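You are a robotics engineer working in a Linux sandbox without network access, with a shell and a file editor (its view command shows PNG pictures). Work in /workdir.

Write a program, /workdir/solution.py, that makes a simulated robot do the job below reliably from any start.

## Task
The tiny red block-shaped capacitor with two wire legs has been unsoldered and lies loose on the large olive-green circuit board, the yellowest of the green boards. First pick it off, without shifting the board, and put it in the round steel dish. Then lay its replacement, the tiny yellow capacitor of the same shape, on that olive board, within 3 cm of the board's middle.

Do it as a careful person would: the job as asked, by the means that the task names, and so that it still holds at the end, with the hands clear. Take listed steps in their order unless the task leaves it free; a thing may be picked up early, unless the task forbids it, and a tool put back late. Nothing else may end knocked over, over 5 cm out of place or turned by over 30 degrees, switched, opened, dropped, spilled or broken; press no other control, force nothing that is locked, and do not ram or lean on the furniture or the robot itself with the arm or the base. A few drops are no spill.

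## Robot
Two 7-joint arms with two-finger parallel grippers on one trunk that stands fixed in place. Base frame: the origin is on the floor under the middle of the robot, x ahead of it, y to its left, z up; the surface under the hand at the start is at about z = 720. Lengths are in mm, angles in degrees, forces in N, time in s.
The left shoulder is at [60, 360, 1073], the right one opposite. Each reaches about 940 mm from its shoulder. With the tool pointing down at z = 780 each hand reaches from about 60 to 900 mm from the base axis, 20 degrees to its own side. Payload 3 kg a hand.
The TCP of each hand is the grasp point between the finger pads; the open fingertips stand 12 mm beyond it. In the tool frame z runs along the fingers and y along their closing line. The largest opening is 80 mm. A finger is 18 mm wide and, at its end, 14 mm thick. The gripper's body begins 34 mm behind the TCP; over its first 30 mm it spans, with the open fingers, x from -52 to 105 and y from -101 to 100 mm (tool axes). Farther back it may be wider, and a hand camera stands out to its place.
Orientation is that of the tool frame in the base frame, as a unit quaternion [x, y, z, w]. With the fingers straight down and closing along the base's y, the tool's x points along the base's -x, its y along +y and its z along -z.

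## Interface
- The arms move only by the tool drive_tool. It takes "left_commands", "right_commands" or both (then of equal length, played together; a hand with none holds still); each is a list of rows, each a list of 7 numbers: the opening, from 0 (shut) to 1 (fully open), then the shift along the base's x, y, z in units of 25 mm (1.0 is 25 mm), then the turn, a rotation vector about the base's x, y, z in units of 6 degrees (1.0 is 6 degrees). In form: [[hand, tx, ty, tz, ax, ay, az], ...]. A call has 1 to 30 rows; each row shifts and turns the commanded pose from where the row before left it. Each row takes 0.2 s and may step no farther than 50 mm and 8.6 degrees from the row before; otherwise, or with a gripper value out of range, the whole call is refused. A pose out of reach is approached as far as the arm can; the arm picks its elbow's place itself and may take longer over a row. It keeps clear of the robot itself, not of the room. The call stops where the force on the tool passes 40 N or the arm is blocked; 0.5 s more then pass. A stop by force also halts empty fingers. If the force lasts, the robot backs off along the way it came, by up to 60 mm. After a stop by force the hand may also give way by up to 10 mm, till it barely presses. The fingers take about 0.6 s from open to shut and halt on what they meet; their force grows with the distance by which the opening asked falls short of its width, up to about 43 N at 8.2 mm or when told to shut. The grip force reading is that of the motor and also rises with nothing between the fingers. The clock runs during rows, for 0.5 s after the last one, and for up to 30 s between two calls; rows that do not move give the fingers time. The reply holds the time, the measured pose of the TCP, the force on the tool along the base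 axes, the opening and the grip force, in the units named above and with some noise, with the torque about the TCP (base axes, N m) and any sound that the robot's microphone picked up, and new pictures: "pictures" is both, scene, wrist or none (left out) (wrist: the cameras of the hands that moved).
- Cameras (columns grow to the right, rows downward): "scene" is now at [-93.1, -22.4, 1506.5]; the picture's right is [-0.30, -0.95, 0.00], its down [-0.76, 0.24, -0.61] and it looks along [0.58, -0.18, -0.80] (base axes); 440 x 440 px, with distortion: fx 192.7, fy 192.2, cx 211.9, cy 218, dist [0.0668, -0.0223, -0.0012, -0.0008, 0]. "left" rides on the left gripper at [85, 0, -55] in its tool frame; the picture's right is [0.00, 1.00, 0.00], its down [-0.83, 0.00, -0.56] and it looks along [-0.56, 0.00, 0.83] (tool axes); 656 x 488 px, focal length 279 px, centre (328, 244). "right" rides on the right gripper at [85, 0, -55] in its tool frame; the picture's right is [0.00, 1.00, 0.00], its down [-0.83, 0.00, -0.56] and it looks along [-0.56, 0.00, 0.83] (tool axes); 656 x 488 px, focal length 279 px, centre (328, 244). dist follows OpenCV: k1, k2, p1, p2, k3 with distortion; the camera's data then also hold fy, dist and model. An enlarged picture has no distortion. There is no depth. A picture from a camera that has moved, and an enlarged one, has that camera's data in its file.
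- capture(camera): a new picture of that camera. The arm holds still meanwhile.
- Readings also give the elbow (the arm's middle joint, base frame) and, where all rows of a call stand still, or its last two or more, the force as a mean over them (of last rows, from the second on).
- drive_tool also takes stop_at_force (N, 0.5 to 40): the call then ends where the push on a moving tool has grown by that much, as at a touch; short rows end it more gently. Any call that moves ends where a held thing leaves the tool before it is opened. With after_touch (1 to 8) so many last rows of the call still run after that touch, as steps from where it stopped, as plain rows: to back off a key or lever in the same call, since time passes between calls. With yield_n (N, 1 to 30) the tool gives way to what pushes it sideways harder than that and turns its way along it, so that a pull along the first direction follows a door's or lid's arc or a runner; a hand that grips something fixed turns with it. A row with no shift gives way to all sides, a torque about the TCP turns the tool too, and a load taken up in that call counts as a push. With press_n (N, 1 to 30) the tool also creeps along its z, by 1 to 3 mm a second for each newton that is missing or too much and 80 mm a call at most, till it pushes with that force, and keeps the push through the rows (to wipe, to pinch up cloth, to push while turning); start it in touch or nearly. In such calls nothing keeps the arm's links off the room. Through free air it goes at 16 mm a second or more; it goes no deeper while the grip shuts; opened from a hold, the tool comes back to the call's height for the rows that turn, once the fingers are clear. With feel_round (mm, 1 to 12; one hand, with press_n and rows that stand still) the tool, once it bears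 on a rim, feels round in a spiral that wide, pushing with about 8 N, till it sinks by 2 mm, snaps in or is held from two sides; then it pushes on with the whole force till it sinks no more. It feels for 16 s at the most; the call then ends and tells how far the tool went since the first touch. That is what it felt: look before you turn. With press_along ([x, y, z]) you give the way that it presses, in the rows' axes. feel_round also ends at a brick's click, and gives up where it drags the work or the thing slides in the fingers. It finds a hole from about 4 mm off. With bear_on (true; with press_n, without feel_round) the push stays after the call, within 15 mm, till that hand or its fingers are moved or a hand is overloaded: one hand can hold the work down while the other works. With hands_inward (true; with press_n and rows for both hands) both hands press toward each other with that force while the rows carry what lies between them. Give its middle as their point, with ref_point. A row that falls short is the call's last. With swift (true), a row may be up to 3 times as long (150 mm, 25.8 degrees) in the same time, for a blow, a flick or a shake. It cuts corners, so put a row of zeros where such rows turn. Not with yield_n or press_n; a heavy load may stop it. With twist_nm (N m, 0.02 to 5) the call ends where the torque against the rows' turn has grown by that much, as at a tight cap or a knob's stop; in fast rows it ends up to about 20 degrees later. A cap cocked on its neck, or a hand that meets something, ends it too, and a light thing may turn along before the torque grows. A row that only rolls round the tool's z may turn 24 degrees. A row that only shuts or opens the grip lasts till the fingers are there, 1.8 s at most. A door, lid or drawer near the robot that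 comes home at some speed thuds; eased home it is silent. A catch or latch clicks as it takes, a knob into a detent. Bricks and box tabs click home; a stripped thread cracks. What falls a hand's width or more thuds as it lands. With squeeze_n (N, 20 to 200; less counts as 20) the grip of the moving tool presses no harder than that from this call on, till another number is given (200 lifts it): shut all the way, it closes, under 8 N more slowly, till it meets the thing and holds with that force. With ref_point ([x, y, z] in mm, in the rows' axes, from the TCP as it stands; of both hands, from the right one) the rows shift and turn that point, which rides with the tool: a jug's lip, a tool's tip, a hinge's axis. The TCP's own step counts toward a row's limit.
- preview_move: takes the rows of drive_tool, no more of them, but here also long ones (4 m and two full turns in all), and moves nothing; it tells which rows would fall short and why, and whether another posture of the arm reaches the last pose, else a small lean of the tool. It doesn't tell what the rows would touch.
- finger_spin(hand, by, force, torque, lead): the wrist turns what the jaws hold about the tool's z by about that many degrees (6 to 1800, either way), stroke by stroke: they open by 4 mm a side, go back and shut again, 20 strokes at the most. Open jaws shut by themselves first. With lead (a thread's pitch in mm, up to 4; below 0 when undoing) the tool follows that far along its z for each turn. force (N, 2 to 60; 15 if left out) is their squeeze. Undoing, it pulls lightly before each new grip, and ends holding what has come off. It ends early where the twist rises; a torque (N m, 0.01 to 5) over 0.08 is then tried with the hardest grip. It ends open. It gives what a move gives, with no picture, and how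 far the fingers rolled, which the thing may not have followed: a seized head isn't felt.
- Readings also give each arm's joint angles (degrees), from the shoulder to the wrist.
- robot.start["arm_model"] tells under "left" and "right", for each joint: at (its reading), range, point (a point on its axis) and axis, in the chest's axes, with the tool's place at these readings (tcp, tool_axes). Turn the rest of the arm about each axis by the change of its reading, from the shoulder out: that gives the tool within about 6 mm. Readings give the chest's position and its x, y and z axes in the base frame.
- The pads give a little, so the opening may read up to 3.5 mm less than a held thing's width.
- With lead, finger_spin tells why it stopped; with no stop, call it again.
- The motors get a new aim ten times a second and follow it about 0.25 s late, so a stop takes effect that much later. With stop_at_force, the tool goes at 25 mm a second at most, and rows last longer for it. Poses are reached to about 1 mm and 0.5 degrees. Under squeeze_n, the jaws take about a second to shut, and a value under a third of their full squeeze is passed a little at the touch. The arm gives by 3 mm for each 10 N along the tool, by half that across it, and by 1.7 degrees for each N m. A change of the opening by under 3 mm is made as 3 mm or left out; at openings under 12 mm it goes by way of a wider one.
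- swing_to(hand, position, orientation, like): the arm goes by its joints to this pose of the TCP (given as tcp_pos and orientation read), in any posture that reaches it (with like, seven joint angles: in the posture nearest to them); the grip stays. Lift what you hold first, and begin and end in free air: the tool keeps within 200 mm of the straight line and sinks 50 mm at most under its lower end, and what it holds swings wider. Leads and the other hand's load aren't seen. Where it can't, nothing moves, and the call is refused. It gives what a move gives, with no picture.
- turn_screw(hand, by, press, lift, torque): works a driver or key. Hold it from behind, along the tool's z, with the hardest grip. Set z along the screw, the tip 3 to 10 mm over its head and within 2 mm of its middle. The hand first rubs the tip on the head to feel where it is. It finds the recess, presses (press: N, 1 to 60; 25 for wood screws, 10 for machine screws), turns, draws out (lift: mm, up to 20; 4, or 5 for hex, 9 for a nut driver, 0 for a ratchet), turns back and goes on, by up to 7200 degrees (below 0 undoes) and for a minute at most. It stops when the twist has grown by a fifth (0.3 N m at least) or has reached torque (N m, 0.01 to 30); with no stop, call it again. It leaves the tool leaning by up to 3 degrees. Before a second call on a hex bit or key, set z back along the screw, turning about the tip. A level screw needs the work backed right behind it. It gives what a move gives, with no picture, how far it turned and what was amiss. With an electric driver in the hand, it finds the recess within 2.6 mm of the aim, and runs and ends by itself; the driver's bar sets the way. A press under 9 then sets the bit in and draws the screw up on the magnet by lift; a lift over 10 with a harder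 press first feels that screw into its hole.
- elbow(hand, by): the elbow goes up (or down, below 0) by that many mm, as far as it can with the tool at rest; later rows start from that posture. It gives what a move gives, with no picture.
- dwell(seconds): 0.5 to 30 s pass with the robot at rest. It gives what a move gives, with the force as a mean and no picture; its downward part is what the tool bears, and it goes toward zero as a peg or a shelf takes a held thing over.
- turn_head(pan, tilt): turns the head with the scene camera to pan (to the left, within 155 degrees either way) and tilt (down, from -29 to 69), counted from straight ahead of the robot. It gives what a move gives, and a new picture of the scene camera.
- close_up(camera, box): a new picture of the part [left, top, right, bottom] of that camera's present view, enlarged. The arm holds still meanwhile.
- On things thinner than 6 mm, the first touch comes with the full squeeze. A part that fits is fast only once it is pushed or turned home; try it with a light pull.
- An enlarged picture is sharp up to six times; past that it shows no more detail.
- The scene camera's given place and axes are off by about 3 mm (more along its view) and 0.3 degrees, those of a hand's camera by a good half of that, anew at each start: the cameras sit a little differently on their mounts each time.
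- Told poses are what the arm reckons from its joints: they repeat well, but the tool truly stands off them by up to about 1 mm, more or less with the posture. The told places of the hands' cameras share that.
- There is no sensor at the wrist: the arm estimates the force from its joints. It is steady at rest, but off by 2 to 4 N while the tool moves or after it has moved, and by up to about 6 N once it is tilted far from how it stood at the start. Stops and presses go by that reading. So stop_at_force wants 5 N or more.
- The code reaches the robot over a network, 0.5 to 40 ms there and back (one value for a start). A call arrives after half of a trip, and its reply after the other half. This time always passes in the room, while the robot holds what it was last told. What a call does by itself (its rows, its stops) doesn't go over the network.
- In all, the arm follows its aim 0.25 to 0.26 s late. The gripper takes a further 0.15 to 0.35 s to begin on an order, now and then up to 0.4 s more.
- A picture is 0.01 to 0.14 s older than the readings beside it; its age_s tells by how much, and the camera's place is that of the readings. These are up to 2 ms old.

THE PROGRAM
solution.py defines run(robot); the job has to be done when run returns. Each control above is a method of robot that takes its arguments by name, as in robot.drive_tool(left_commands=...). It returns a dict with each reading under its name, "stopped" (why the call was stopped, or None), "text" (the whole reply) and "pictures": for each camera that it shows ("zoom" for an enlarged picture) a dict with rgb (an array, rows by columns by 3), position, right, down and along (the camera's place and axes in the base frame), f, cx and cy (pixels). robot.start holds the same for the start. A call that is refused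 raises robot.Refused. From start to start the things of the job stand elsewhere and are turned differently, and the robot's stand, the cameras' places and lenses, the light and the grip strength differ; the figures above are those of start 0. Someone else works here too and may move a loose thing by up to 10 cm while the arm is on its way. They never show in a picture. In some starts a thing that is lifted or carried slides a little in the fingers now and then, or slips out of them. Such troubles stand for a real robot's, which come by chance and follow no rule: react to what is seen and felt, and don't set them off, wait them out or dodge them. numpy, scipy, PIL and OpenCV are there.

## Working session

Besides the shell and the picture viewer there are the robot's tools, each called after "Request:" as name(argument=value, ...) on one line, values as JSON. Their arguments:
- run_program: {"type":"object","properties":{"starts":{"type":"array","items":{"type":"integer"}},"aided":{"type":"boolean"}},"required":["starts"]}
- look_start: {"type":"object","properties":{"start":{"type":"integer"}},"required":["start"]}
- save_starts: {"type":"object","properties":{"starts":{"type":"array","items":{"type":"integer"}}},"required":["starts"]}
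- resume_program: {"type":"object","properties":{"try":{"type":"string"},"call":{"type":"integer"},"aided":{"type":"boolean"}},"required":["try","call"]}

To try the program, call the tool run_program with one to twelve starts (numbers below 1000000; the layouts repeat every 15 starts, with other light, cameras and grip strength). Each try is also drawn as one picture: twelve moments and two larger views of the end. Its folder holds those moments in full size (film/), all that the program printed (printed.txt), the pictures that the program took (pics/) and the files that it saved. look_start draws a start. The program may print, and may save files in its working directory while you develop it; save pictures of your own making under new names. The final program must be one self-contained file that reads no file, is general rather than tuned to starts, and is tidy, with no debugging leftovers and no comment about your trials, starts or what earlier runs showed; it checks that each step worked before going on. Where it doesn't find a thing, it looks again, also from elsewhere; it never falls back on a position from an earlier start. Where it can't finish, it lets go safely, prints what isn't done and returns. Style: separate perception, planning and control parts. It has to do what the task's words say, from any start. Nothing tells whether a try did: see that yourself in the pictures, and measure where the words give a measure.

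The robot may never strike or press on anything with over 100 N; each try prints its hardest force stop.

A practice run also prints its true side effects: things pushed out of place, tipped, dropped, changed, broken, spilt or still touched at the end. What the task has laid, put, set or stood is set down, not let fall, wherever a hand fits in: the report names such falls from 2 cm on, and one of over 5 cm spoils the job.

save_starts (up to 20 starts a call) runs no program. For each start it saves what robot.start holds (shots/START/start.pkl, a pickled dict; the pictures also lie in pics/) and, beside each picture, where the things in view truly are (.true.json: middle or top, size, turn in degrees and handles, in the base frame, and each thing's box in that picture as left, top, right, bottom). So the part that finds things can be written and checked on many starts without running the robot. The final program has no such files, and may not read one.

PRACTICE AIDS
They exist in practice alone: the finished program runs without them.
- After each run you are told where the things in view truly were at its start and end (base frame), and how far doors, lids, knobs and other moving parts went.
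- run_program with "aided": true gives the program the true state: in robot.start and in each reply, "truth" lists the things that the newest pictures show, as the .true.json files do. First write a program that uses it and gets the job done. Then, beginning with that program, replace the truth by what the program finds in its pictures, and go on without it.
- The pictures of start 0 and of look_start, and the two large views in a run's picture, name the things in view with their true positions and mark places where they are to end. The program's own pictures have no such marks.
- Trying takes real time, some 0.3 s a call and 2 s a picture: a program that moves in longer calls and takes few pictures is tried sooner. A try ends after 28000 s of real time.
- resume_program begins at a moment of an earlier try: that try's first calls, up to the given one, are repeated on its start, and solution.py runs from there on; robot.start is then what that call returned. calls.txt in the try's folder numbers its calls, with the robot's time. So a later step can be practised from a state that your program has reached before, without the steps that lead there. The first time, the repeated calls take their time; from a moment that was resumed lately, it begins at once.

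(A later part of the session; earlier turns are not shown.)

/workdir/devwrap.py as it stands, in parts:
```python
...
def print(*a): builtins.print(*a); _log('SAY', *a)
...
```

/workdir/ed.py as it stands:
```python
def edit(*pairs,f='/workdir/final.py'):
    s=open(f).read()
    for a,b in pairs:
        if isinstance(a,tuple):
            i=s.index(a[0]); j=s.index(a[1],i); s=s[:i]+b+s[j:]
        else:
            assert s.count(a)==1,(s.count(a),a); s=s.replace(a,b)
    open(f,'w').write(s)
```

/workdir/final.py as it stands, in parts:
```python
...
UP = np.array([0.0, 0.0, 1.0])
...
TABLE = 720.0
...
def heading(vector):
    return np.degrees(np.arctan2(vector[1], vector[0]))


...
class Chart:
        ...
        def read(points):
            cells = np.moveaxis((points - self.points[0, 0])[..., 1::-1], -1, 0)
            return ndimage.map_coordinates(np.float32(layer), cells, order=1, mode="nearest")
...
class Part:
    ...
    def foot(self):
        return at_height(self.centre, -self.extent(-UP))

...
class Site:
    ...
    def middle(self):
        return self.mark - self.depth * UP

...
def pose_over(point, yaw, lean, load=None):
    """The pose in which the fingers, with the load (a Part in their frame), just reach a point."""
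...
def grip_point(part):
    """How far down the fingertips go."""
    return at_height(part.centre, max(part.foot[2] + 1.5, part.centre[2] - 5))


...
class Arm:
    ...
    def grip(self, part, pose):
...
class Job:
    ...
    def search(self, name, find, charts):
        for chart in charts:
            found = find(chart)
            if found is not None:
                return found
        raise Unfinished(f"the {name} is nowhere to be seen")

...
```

View /workdir/my/a.png

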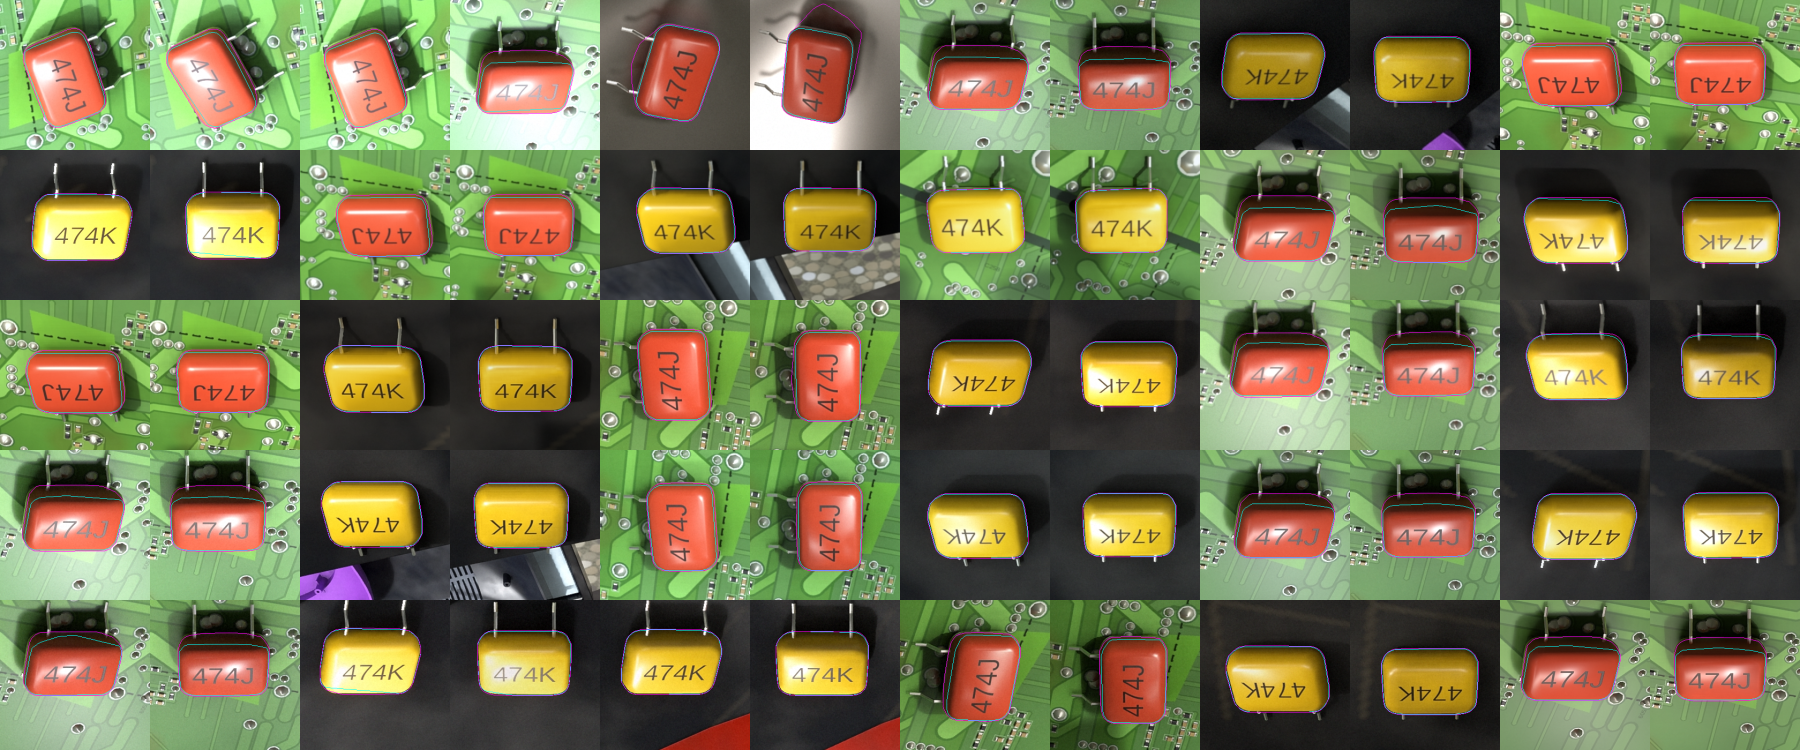

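```bash
cd /workdir && python3 - <<'E'
from ed import edit
edit(
(('def refine_grip','def plan_release'),'''def settled(exact, rough, levels):
    """A closely measured part at the mean height of both measurements and of a level it lies on."""
    feet = [z for z in (exact.foot[2], rough.foot[2], *levels) if abs(z - exact.foot[2]) < 3.5]
    return replace(exact, centre=exact.centre + (np.mean(feet) - exact.foot[2]) * UP)


def refine_grip(grip, rough, exact):
    """The grip planned for a roughly measured part, moved onto the closely measured one."""
    turn = (heading(exact.axes[0]) - heading(rough.axes[0]) + 45) % 90 - 45
    return pose_over(grip_point(exact), grip.yaw + turn, grip.lean)


'''),
("        arm.grip(exact, refine_grip(grip, exact, part))","        exact = settled(exact, part, (TABLE, self.board.middle[2]))\n        arm.grip(exact, refine_grip(grip, part, exact))"),
("max(planes[0], key","max(planes[1], key"),
("excess = distance - normal","excess = distance - 0.5 - normal"),
)
E
cat final.py devwrap.py > solution.py
cat > rep.py <<'E'
import sys,glob,re
for d in sorted(glob.glob('runs/%s_start*'%sys.argv[1]),key=lambda d:int(d.split('start')[1])):
    L=open(d+'/log.txt').read().split('\n'); out=[]
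    for i,l in enumerate(L):
        w=l.split()
        if len(w)<2: continue
        if w[1]=='fit_part': out.append('None' if 'None' in l else 'f%s/%s'%(re.search(r'foot (\S+)',l)[1][1:],re.search(r'res (\S+)',l)[1][1:]))
        if w[1]=='lower_to':
            g=[x for x in L[i-3:i] if 'glide' in x][-1]; out.append('L%s(F%s)'%(w[2],re.search(r'F \[(.*?)\]',g)[1].split()[-1]))
        if w[1]=='set_opening' and w[2]=='0': out.append('w'+w[4])
        if w[1] in('grip','check_load'): out.append('z'+re.search(r'\[(.*?)\]',l)[1].split()[-1])
        if w[1]=='!!': out.append('!!'+l.split('): ')[-1][:22])
        if w[1]=='SAY' and 'Done' not in l: out.append('SAY')
    print(d.split('start')[1],' '.join(out))
E
```

```text
(no output)
```

Request:
run_program(starts=[0,16,17,18,19,20,21,22], aided=true)

```text
start 0: the program ran to its end; ended at 124 s after 99 calls; force stops 0; side effects: none; picture: runs/008_start0/film.png
truly, at the start (base frame, mm): red film capacitor middle [763.0, 45.0, 759.0], turned -90.0 degrees; steel parts dish middle [336.0, -308.0, 741.0], turned -85.0 degrees; olive power supply board middle [803.0, 41.0, 738.0], turned -101.0 degrees; red handle housing middle [568.0, 47.0, 730.0], turned -89.0 degrees; cream wire offcut middle [608.0, 35.0, 733.0]; tiny blue sensor board middle [635.0, 24.0, 724.0], turned -40.0 degrees; blackened glass fuse middle [347.0, -317.0, 737.0], turned -55.0 degrees; cut-off white plug middle [606.0, -205.0, 727.0], turned -118.0 degrees; black remote control middle [578.0, -325.0, 729.0], turned -8.0 degrees; long screwdriver middle [851.0, 124.0, 730.0], turned -35.0 degrees; small grey capacitor middle [775.0, 85.0, 759.0], turned -121.0 degrees; slate capacitor middle [704.0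, -47.0, 744.0], turned 132.0 degrees; black iron plug middle [684.0, -336.0, 743.0], turned -90.0 degrees; red strip switch middle [677.0, -378.0, 751.0], turned to -12.0 degrees (shut -12.0, open 12.0); small black capacitor middle [810.0, -19.0, 759.0], turned 134.0 degrees; small clear cup middle [738.0, -207.0, 730.0], turned -48.0 degrees
truly, at the end (base frame, mm): red film capacitor middle [342.0, -280.0, 738.0], turned -98.0 degrees; steel parts dish middle [336.0, -308.0, 741.0], turned -85.0 degrees; new yellow film capacitor middle [799.0, 42.0, 759.0], turned -7.0 degrees; olive power supply board middle [803.0, 41.0, 738.0], turned -101.0 degrees; small flux brush middle [556.0, -681.0, 724.0], turned -88.0 degrees; flux tin lid middle [610.0, -680.0, 739.0], turned -90.0 degrees; tin of flux paste middle [610.0, -680.0, 730.0], turned -90.0 degrees; blackened glass fuse middle [347.0, -317.0, 737.0], turned -55.0 degrees; black remote control middle [578.0, -325.0, 729.0], turned -8.0 degrees; red strip switch middle [677.0, -378.0, 751.0], turned to -12.0 degrees (shut -12.0, open 12.0); block battery middle [650.0, -790.0, 744.0], turned -80.0 degrees; blue solder sucker middle [575.0, -834.0, 730.0], turned -90.0 degrees; black iron plug middle [684.0, -336.0, 743.0], turned -90.0 degrees
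truly, parts that move: red strip switch turns from -12 (shut) to 12 (open) degrees: -12 at the start, -12 to -12 on the way, -12 at the end
Done: the red capacitor lies in the dish, the yellow one on the board's middle.

start 16: the program ran to its end; ended at 122 s after 99 calls; force stops 1, the hardest at 40 N; side effects: none; picture: runs/008_start16/film.png
truly, at the start (base frame, mm): red film capacitor middle [763.0, -5.0, 759.0], turned -90.0 degrees; steel parts dish middle [388.0, -332.0, 741.0], turned -39.0 degrees; new yellow film capacitor middle [394.0, 182.0, 724.0], turned -138.0 degrees; olive power supply board middle [803.0, -9.0, 738.0], turned -101.0 degrees; black iron plug middle [684.0, -386.0, 743.0], turned -90.0 degrees; red strip switch middle [677.0, -428.0, 751.0], turned to -12.0 degrees (shut -12.0, open 12.0); black remote control middle [578.0, -375.0, 729.0], turned -8.0 degrees; cut-off white plug middle [606.0, -255.0, 727.0], turned -118.0 degrees; red handle housing middle [568.0, -3.0, 730.0], turned -89.0 degrees; amplifier board middle [811.0, -374.0, 767.0], turned -99.0 degrees; cream wire offcut middle [608.0, -15.0, 733.0]; jack lead's cut tail middle [625.0, 18.0, 721.0]; small clear cup middle [738.0, -257.0, 730.0], turned -48.0 degrees; cut jack lead middle [637.0, -2.0, 722.0], turned -90.0 degrees; long brown button board middle [774.0, -311.0, 726.0], turned -87.0 degrees; long screwdriver middle [851.0, 74.0, 730.0], turned -35.0 degrees
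truly, at the end (base frame, mm): red film capacitor middle [379.0, -343.0, 738.0], turned -125.0 degrees; steel parts dish middle [388.0, -332.0, 741.0], turned -39.0 degrees; new yellow film capacitor middle [803.0, -12.0, 759.0], turned 59.0 degrees; olive power supply board middle [803.0, -9.0, 738.0], turned -101.0 degrees; blackened glass fuse middle [402.0, -331.0, 737.0], turned -9.0 degrees; small flux brush middle [556.0, -731.0, 724.0], turned -88.0 degrees; flux tin lid middle [610.0, -730.0, 739.0], turned -90.0 degrees; black remote control middle [578.0, -375.0, 729.0], turned -8.0 degrees; tin of flux paste middle [610.0, -730.0, 730.0], turned -90.0 degrees; red strip switch middle [677.0, -428.0, 751.0], turned to -12.0 degrees (shut -12.0, open 12.0); black iron plug middle [684.0, -386.0, 743.0], turned -90.0 degrees
truly, parts that move: red strip switch turns from -12 (shut) to 12 (open) degrees: -12 at the start, -12 to -12 on the way, -12 at the end
Done: the red capacitor lies in the dish, the yellow one on the board's middle.

start 17: the program ran to its end; ended at 105 s after 93 calls; force stops 0; side effects: none; picture: runs/008_start17/film.png
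truly, at the start (base frame, mm): red film capacitor middle [713.0, 45.0, 759.0], turned -90.0 degrees; steel parts dish middle [336.0, 1.0, 741.0], turned 147.0 degrees; olive power supply board middle [753.0, 41.0, 738.0], turned -101.0 degrees; long screwdriver middle [801.0, 125.0, 730.0], turned -35.0 degrees; cut-off white plug middle [556.0, -205.0, 727.0], turned -118.0 degrees; slate capacitor middle [654.0, -47.0, 744.0], turned 132.0 degrees; small clear cup middle [688.0, -207.0, 730.0], turned -48.0 degrees; fat black capacitor middle [723.0, -73.0, 747.0], turned 87.0 degrees; black iron plug middle [634.0, -335.0, 743.0], turned -90.0 degrees; teal disc capacitor middle [754.0, -81.0, 743.0], turned -53.0 degrees; jack lead's cut tail middle [575.0, 69.0, 721.0]; small black capacitor middle [760.0, -19.0, 759.0], turned 134.0 degrees; black cable offcut middle [749.0, -215.0, 728.0]; slim navy capacitor middle [778.0, -88.0, 744.0], turned -23.0 degrees; small grey capacitor middle [725.0, 85.0, 759.0], turned -121.0 degrees; long television board middle [777.0, -84.0, 732.0], turned -83.0 degrees
truly, at the end (base frame, mm): steel parts dish middle [336.0, 1.0, 741.0], turned 147.0 degrees; new yellow film capacitor middle [738.0, 48.0, 759.0], turned -22.0 degrees; olive power supply board middle [753.0, 41.0, 738.0], turned -101.0 degrees; small flux brush middle [506.0, -680.0, 724.0], turned -88.0 degrees; flux tin lid middle [560.0, -680.0, 739.0], turned -90.0 degrees; tin of flux paste middle [560.0, -680.0, 730.0], turned -90.0 degrees; red strip switch middle [627.0, -377.0, 751.0], turned to -12.0 degrees (shut -12.0, open 12.0); black remote control middle [528.0, -325.0, 729.0], turned -8.0 degrees; block battery middle [600.0, -790.0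, 744.0], turned -80.0 degrees; black iron plug middle [634.0, -335.0, 743.0], turned -90.0 degrees; blue solder sucker middle [525.0, -833.0, 730.0], turned -90.0 degrees; soldering iron rest middle [730.0, -600.0, 753.0], turned -90.0 degrees; reel of solder wire middle [686.0, -738.0, 737.0], turned -90.0 degrees; solder sucker release button middle [525.0, -892.0, 743.0], slid to -0.0 (shut 0.0, open 3.0)
truly, parts that move: red strip switch turns from -12 (shut) to 12 (open) degrees: -12 at the start, -12 to -12 on the way, -12 at the end; solder sucker release button slides from 0 (shut) to 3 (open) mm: -0 at the start, -0 to -0 on the way, -0 at the end
The yellow capacitor: it slipped out of the fingers; trying again.
Done: the red capacitor lies in the dish, the yellow one on the board's middle.

start 18: the program ran to its end; ended at 124 s after 100 calls; force stops 0; side effects: none; picture: runs/008_start18/film.png
truly, at the start (base frame, mm): red film capacitor middle [763.0, -5.0, 759.0], turned -90.0 degrees; steel parts dish middle [421.0, -152.0, 741.0], turned -103.0 degrees; olive power supply board middle [803.0, -9.0, 738.0], turned -101.0 degrees; cut-off white plug middle [606.0, -255.0, 727.0], turned -118.0 degrees; long screwdriver middle [851.0, 74.0, 730.0], turned -35.0 degrees; small clear cup middle [738.0, -257.0, 730.0], turned -48.0 degrees; slate capacitor middle [704.0, -97.0, 744.0], turned 132.0 degrees; black iron plug middle [684.0, -386.0, 743.0], turned -90.0 degrees; fat black capacitor middle [773.0, -123.0, 747.0], turned 87.0 degrees; black remote control middle [578.0, -375.0, 729.0], turned -8.0 degrees; red strip switch middle [677.0, -428.0, 751.0], turned to -12.0 degrees (shut -12.0, open 12.0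); amplifier board middle [811.0, -374.0, 767.0], turned -99.0 degrees; red speaker wire middle [774.0, -303.0, 723.0]; teal disc capacitor middle [804.0, -131.0, 743.0], turned -53.0 degrees; black cable offcut middle [799.0, -265.0, 728.0]; long brown button board middle [774.0, -311.0, 726.0], turned -87.0 degrees
truly, at the end (base frame, mm): red film capacitor middle [404.0, -154.0, 738.0], turned 179.0 degrees; steel parts dish middle [421.0, -152.0, 741.0], turned -103.0 degrees; new yellow film capacitor middle [808.0, -9.0, 759.0], turned -157.0 degrees; olive power supply board middle [803.0, -9.0, 738.0], turned -101.0 degrees; small flux brush middle [556.0, -731.0, 724.0], turned -88.0 degrees; flux tin lid middle [610.0, -730.0, 739.0], turned -90.0 degrees; black remote control middle [578.0, -375.0, 729.0], turned -8.0 degrees; tin of flux paste middle [610.0, -730.0, 730.0], turned -90.0 degrees; red strip switch middle [677.0, -428.0, 751.0], turned to -12.0 degrees (shut -12.0, open 12.0); black iron plug middle [684.0, -386.0, 743.0], turned -90.0 degrees
truly, parts that move: red strip switch turns from -12 (shut) to 12 (open) degrees: -12 at the start, -12 to -12 on the way, -12 at the end
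Done: the red capacitor lies in the dish, the yellow one on the board's middle.

start 19: the program ran to its end; ended at 115 s after 98 calls; force stops 0; side effects: none; picture: runs/008_start19/film.png
truly, at the start (base frame, mm): red film capacitor middle [713.0, 45.0, 759.0], turned -90.0 degrees; steel parts dish middle [349.0, -349.0, 741.0], turned 118.0 degrees; new yellow film capacitor middle [549.0, 221.0, 724.0], turned 94.0 degrees; olive power supply board middle [753.0, 41.0, 738.0], turned -101.0 degrees; long screwdriver middle [801.0, 124.0, 730.0], turned -35.0 degrees; amplifier board middle [761.0, -324.0, 767.0], turned -99.0 degrees; black iron plug middle [634.0, -336.0, 743.0], turned -90.0 degrees; small clear cup middle [688.0, -207.0, 730.0], turned -48.0 degrees; red strip switch middle [627.0, -378.0, 751.0], turned to -12.0 degrees (shut -12.0, open 12.0); red speaker wire middle [724.0, -253.0, 723.0]; long brown button board middle [724.0, -261.0, 726.0], turned -87.0 degrees; black cable offcut middle [749.0, -215.0, 728.0]; cut-off white plug middle [556.0, -205.0, 727.0], turned -118.0 degrees; bent shield plate middle [759.0, -231.0, 731.0], turned -90.0 degrees; black remote control middle [528.0, -325.0, 729.0], turned -8.0 degrees; small grey capacitor middle [725.0, 85.0, 759.0], turned -121.0 degrees
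truly, at the end (base frame, mm): red film capacitor middle [363.0, -330.0, 738.0], turned -128.0 degrees; steel parts dish middle [349.0, -349.0, 741.0], turned 118.0 degrees; new yellow film capacitor middle [758.0, 30.0, 759.0], turned 110.0 degrees; olive power supply board middle [753.0, 41.0, 738.0], turned -101.0 degrees; small flux brush middle [506.0, -681.0, 724.0], turned -88.0 degrees; flux tin lid middle [560.0, -680.0, 739.0], turned -90.0 degrees; tin of flux paste middle [560.0, -680.0, 730.0], turned -90.0 degrees; blackened glass fuse middle [335.0, -345.0, 737.0], turned 148.0 degrees; red strip switch middle [627.0, -378.0, 751.0], turned to -12.0 degrees (shut -12.0, open 12.0); black remote control middle [528.0, -325.0, 729.0], turned -8.0 degrees; block battery middle [600.0, -790.0, 744.0], turned -80.0 degrees; black iron plug middle [634.0, -336.0, 743.0], turned -90.0 degrees; blue solder sucker middle [525.0, -834.0, 730.0], turned -90.0 degrees; soldering iron rest middle [730.0, -600.0, 753.0], turned -90.0 degrees; reel of solder wire middle [686.0, -738.0, 737.0], turned -90.0 degrees; solder sucker release button middle [525.0, -892.0, 743.0], slid to -0.0 (shut 0.0, open 3.0)
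truly, parts that move: red strip switch turns from -12 (shut) to 12 (open) degrees: -12 at the start, -12 to -12 on the way, -12 at the end; solder sucker release button slides from 0 (shut) to 3 (open) mm: -0 at the start, -0 to -0 on the way, -0 at the end
Done: the red capacitor lies in the dish, the yellow one on the board's middle.

start 20: the program ran to its end; ended at 122 s after 99 calls; force stops 0; side effects: none; picture: runs/008_start20/film.png
truly, at the start (base frame, mm): red film capacitor middle [763.0, -5.0, 759.0], turned -90.0 degrees; steel parts dish middle [386.0, -320.0, 741.0], turned -174.0 degrees; new yellow film capacitor middle [582.0, 104.0, 724.0], turned 68.0 degrees; olive power supply board middle [803.0, -9.0, 738.0], turned -101.0 degrees; blackened glass fuse middle [377.0, -331.0, 737.0], turned -144.0 degrees; cut-off white plug middle [606.0, -255.0, 727.0], turned -118.0 degrees; black remote control middle [578.0, -375.0, 729.0], turned -8.0 degrees; black iron plug middle [684.0, -386.0, 743.0], turned -90.0 degrees; red strip switch middle [677.0, -428.0, 751.0], turned to -12.0 degrees (shut -12.0, open 12.0); red handle housing middle [568.0, -3.0, 730.0], turned -89.0 degrees; cream wire offcut middle [608.0, -15.0, 733.0]; small clear cup middle [738.0, -257.0, 730.0], turned -48.0 degrees; cut jack lead middle [637.0, -2.0, 722.0], turned -90.0 degrees; long screwdriver middle [851.0, 74.0, 730.0], turned -35.0 degrees; slate capacitor middle [704.0, -97.0, 744.0], turned 132.0 degrees; tiny blue sensor board middle [635.0, -26.0, 724.0], turned -40.0 degrees
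truly, at the end (base frame, mm): red film capacitor middle [395.0, -299.0, 738.0], turned -109.0 degrees; steel parts dish middle [386.0, -320.0, 741.0], turned -174.0 degrees; new yellow film capacitor middle [798.0, -9.0, 759.0], turned -9.0 degrees; olive power supply board middle [803.0, -9.0, 738.0], turned -101.0 degrees; blackened glass fuse middle [377.0, -331.0, 737.0], turned -144.0 degrees; small flux brush middle [556.0, -731.0, 724.0], turned -88.0 degrees; flux tin lid middle [610.0, -730.0, 739.0], turned -90.0 degrees; black remote control middle [578.0, -375.0, 729.0], turned -8.0 degrees; tin of flux paste middle [610.0, -730.0, 730.0], turned -90.0 degrees; red strip switch middle [677.0, -428.0, 751.0], turned to -12.0 degrees (shut -12.0, open 12.0); black iron plug middle [684.0, -386.0, 743.0], turned -90.0 degrees
truly, parts that move: red strip switch turns from -12 (shut) to 12 (open) degrees: -12 at the start, -12 to -12 on the way, -12 at the end
Done: the red capacitor lies in the dish, the yellow one on the board's middle.

start 21: the program ran to its end; ended at 121 s after 100 calls; force stops 0; side effects: none; picture: runs/008_start21/film.png
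truly, at the start (base frame, mm): red film capacitor middle [813.0, -5.0, 759.0], turned -90.0 degrees; steel parts dish middle [425.0, -387.0, 741.0], turned 43.0 degrees; new yellow film capacitor middle [481.0, 135.0, 724.0], turned 179.0 degrees; olive power supply board middle [853.0, -9.0, 738.0], turned -101.0 degrees; black remote control middle [628.0, -375.0, 729.0], turned -8.0 degrees; cut-off white plug middle [656.0, -255.0, 727.0], turned -118.0 degrees; black iron plug middle [734.0, -386.0, 743.0], turned -90.0 degrees; red strip switch middle [727.0, -428.0, 751.0], turned to -12.0 degrees (shut -12.0, open 12.0); small clear cup middle [788.0, -257.0, 730.0], turned -48.0 degrees; amplifier board middle [861.0, -374.0, 767.0], turned -99.0 degrees; long brown button board middle [824.0, -311.0, 726.0], turned -87.0 degrees; red speaker wire middle [824.0, -303.0, 723.0]; red handle housing middle [618.0, -3.0, 730.0], turned -89.0 degrees; black cable offcut middle [849.0, -265.0, 728.0]; slate capacitor middle [754.0, -97.0, 744.0], turned 132.0 degrees; bent shield plate middle [859.0, -281.0, 731.0], turned -90.0 degrees
truly, at the end (base frame, mm): red film capacitor middle [422.0, -409.0, 738.0], turned 8.0 degrees; steel parts dish middle [425.0, -387.0, 741.0], turned 43.0 degrees; new yellow film capacitor middle [847.0, -12.0, 759.0], turned 23.0 degrees; olive power supply board middle [853.0, -8.0, 738.0], turned -102.0 degrees; blackened glass fuse middle [426.0, -373.0, 737.0], turned 73.0 degrees; small flux brush middle [606.0, -731.0, 724.0], turned -88.0 degrees; black remote control middle [628.0, -375.0, 729.0], turned -8.0 degrees; flux tin lid middle [660.0, -730.0, 739.0], turned -90.0 degrees; tin of flux paste middle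 [660.0, -730.0, 730.0], turned -90.0 degrees; black iron plug middle [734.0, -386.0, 743.0], turned -90.0 degrees
truly, parts that move: red strip switch turns from -12 (shut) to 12 (open) degrees: -12 at the start, -12 to -12 on the way, -12 at the end
Done: the red capacitor lies in the dish, the yellow one on the board's middle.

start 22: the program ran to its end; ended at 114 s after 98 calls; force stops 0; side effects: none; picture: runs/008_start22/film.png
truly, at the start (base frame, mm): red film capacitor middle [763.0, 95.0, 759.0], turned -90.0 degrees; steel parts dish middle [370.0, -221.0, 741.0], turned 16.0 degrees; new yellow film capacitor middle [478.0, 155.0, 724.0], turned -29.0 degrees; olive power supply board middle [803.0, 91.0, 738.0], turned -101.0 degrees; red handle housing middle [568.0, 97.0, 730.0], turned -89.0 degrees; jack lead's cut tail middle [625.0, 118.0, 721.0]; black iron plug middle [684.0, -286.0, 743.0], turned -90.0 degrees; cream wire offcut middle [608.0, 85.0, 733.0]; long screwdriver middle [851.0, 174.0, 730.0], turned -35.0 degrees; red strip switch middle [677.0, -328.0, 751.0], turned to -12.0 degrees (shut -12.0, open 12.0); cut jack lead middle [637.0, 98.0, 722.0], turned -90.0 degrees; amplifier board middle [811.0, -274.0, 767.0], turned -99.0 degrees; tiny blue sensor board middle [635.0, 74.0, 724.0], turned -40.0 degrees; black remote control middle [578.0, -275.0, 729.0], turned -8.0 degrees; cut-off white plug middle [606.0, -155.0, 727.0], turned -118.0 degrees; small clear cup middle [738.0, -157.0, 730.0], turned -48.0 degrees
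truly, at the end (base frame, mm): red film capacitor middle [377.0, -234.0, 738.0], turned -63.0 degrees; steel parts dish middle [370.0, -221.0, 741.0], turned 16.0 degrees; new yellow film capacitor middle [800.0, 93.0, 759.0], turned -19.0 degrees; olive power supply board middle [803.0, 91.0, 738.0], turned -101.0 degrees; small flux brush middle [556.0, -631.0, 724.0], turned -88.0 degrees; flux tin lid middle [610.0, -630.0, 739.0], turned -90.0 degrees; tin of flux paste middle [610.0, -630.0, 730.0], turned -90.0 degrees; block battery middle [650.0, -740.0, 744.0], turned -80.0 degrees; blue solder sucker middle [575.0, -784.0, 730.0], turned -90.0 degrees; solder sucker release button middle [575.0, -842.0, 743.0], slid to -0.0 (shut 0.0, open 3.0); black remote control middle [578.0, -275.0, 729.0], turned -8.0 degrees; red strip switch middle [677.0, -328.0, 751.0], turned to -12.0 degrees (shut -12.0, open 12.0)
truly, parts that move: red strip switch turns from -12 (shut) to 12 (open) degrees: -12 at the start, -12 to -12 on the way, -12 at the end; solder sucker release button slides from 0 (shut) to 3 (open) mm: -0 at the start, -0 to -0 on the way, -0 at the end
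The red capacitor: it slipped out of the fingers; trying again.
Done: the red capacitor lies in the dish, the yellow one on the board's middle.
```

```bash
cd /workdir && python3 rep.py 008
```

```text
0 f56.5/.06 f55.0/.09 L1.3(F-0.5) w19.3 z10.7 z13. L0.8(F0.1) f34.1/.09 f20.0/.06 f17.5/.19 L0.9(F-0.2) w19.6 z9.1 z9.7 L1.1(F-0.7) f55.6/.09
16 f54.4/.06 f54.2/.08 L1.2(F0.7) w19.2 z10.5 z11.3 L0.9(F-1.2) f33.9/.05 f20.0/.07 f19.2/.06 L0.6(F1.1) !!the force on the tool  w16.0 z10.9 !!97.6   !! ['stops so f !!102.7   !! ['stops so  !!103.7   !! ['stops so  z10.9 !!105.1   !! ['stops so  !!107.3   !! ['stops so  L0.4(F-1.2) !!108.6   !! ['stops so  !!110.3   !! ['stops so  !!111.7   !! ['stops so  !!112.9   !! ['stops so  !!114.3   !! ['stops so  f55.0/.08 !!121.3   !! ['stops so  !!122.1   !! ['stops so 
17 f55.7/.05 f55.9/.07 L1.9(F-1.2) w19.5 z11.1 z12.7 L0.6(F-1.2) f34.6/.05 f19.8/.16 f20.1/.06 L0.4(F-2.0) w19.2 z11.2 !!the held thing left th SAY f56.2/.05
18 f57.4/.06 f55.9/.06 L0.8(F-0.2) w19.2 z9.9 z11.2 L0.5(F-0.3) f35.2/.08 f20.4/.05 f20.6/.07 L0.7(F-0.3) w19.6 z9.5 z10.6 L1.4(F-0.2) f55.6/.13
19 f56.2/.08 f56.5/.07 L1.0(F-1.3) w19.6 z9. z9.1 L0.6(F-1.3) f35.0/.16 f20.0/.08 f20.8/.05 L1.0(F-1.7) w19.6 z8.5 z8.5 L1.0(F-0.7) f56.0/.05
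20 f55.9/.07 f55.2/.10 L1.2(F1.1) w19.6 z8.5 z8.8 L0.7(F0.1) f36.0/.08 f20.9/.06 f19.6/.08 L0.7(F0.0) w19.4 z9.9 z10.4 L1.0(F0.1) f55.8/.12
21 f55.2/.07 f54.3/.05 L0.5(F0.4) w13.8 z11.2 z11.2 L0.6(F-0.4) f34.4/.12 f19.7/.04 f19.1/.04 L0.8(F0.7) w19.5 z8.7 z8.7 L1.6(F1.4) f55.5/.08
22 f55.8/.06 f55.0/.08 L0.9(F2.5) w19.6 z8.8 z14.6 !!the held thing left th SAY f34.2/.06 f20.2/.04 f20.8/.04 L0.8(F1.7) w19.6 z9. z9. L1.1(F1.6) f56.1/.05
```

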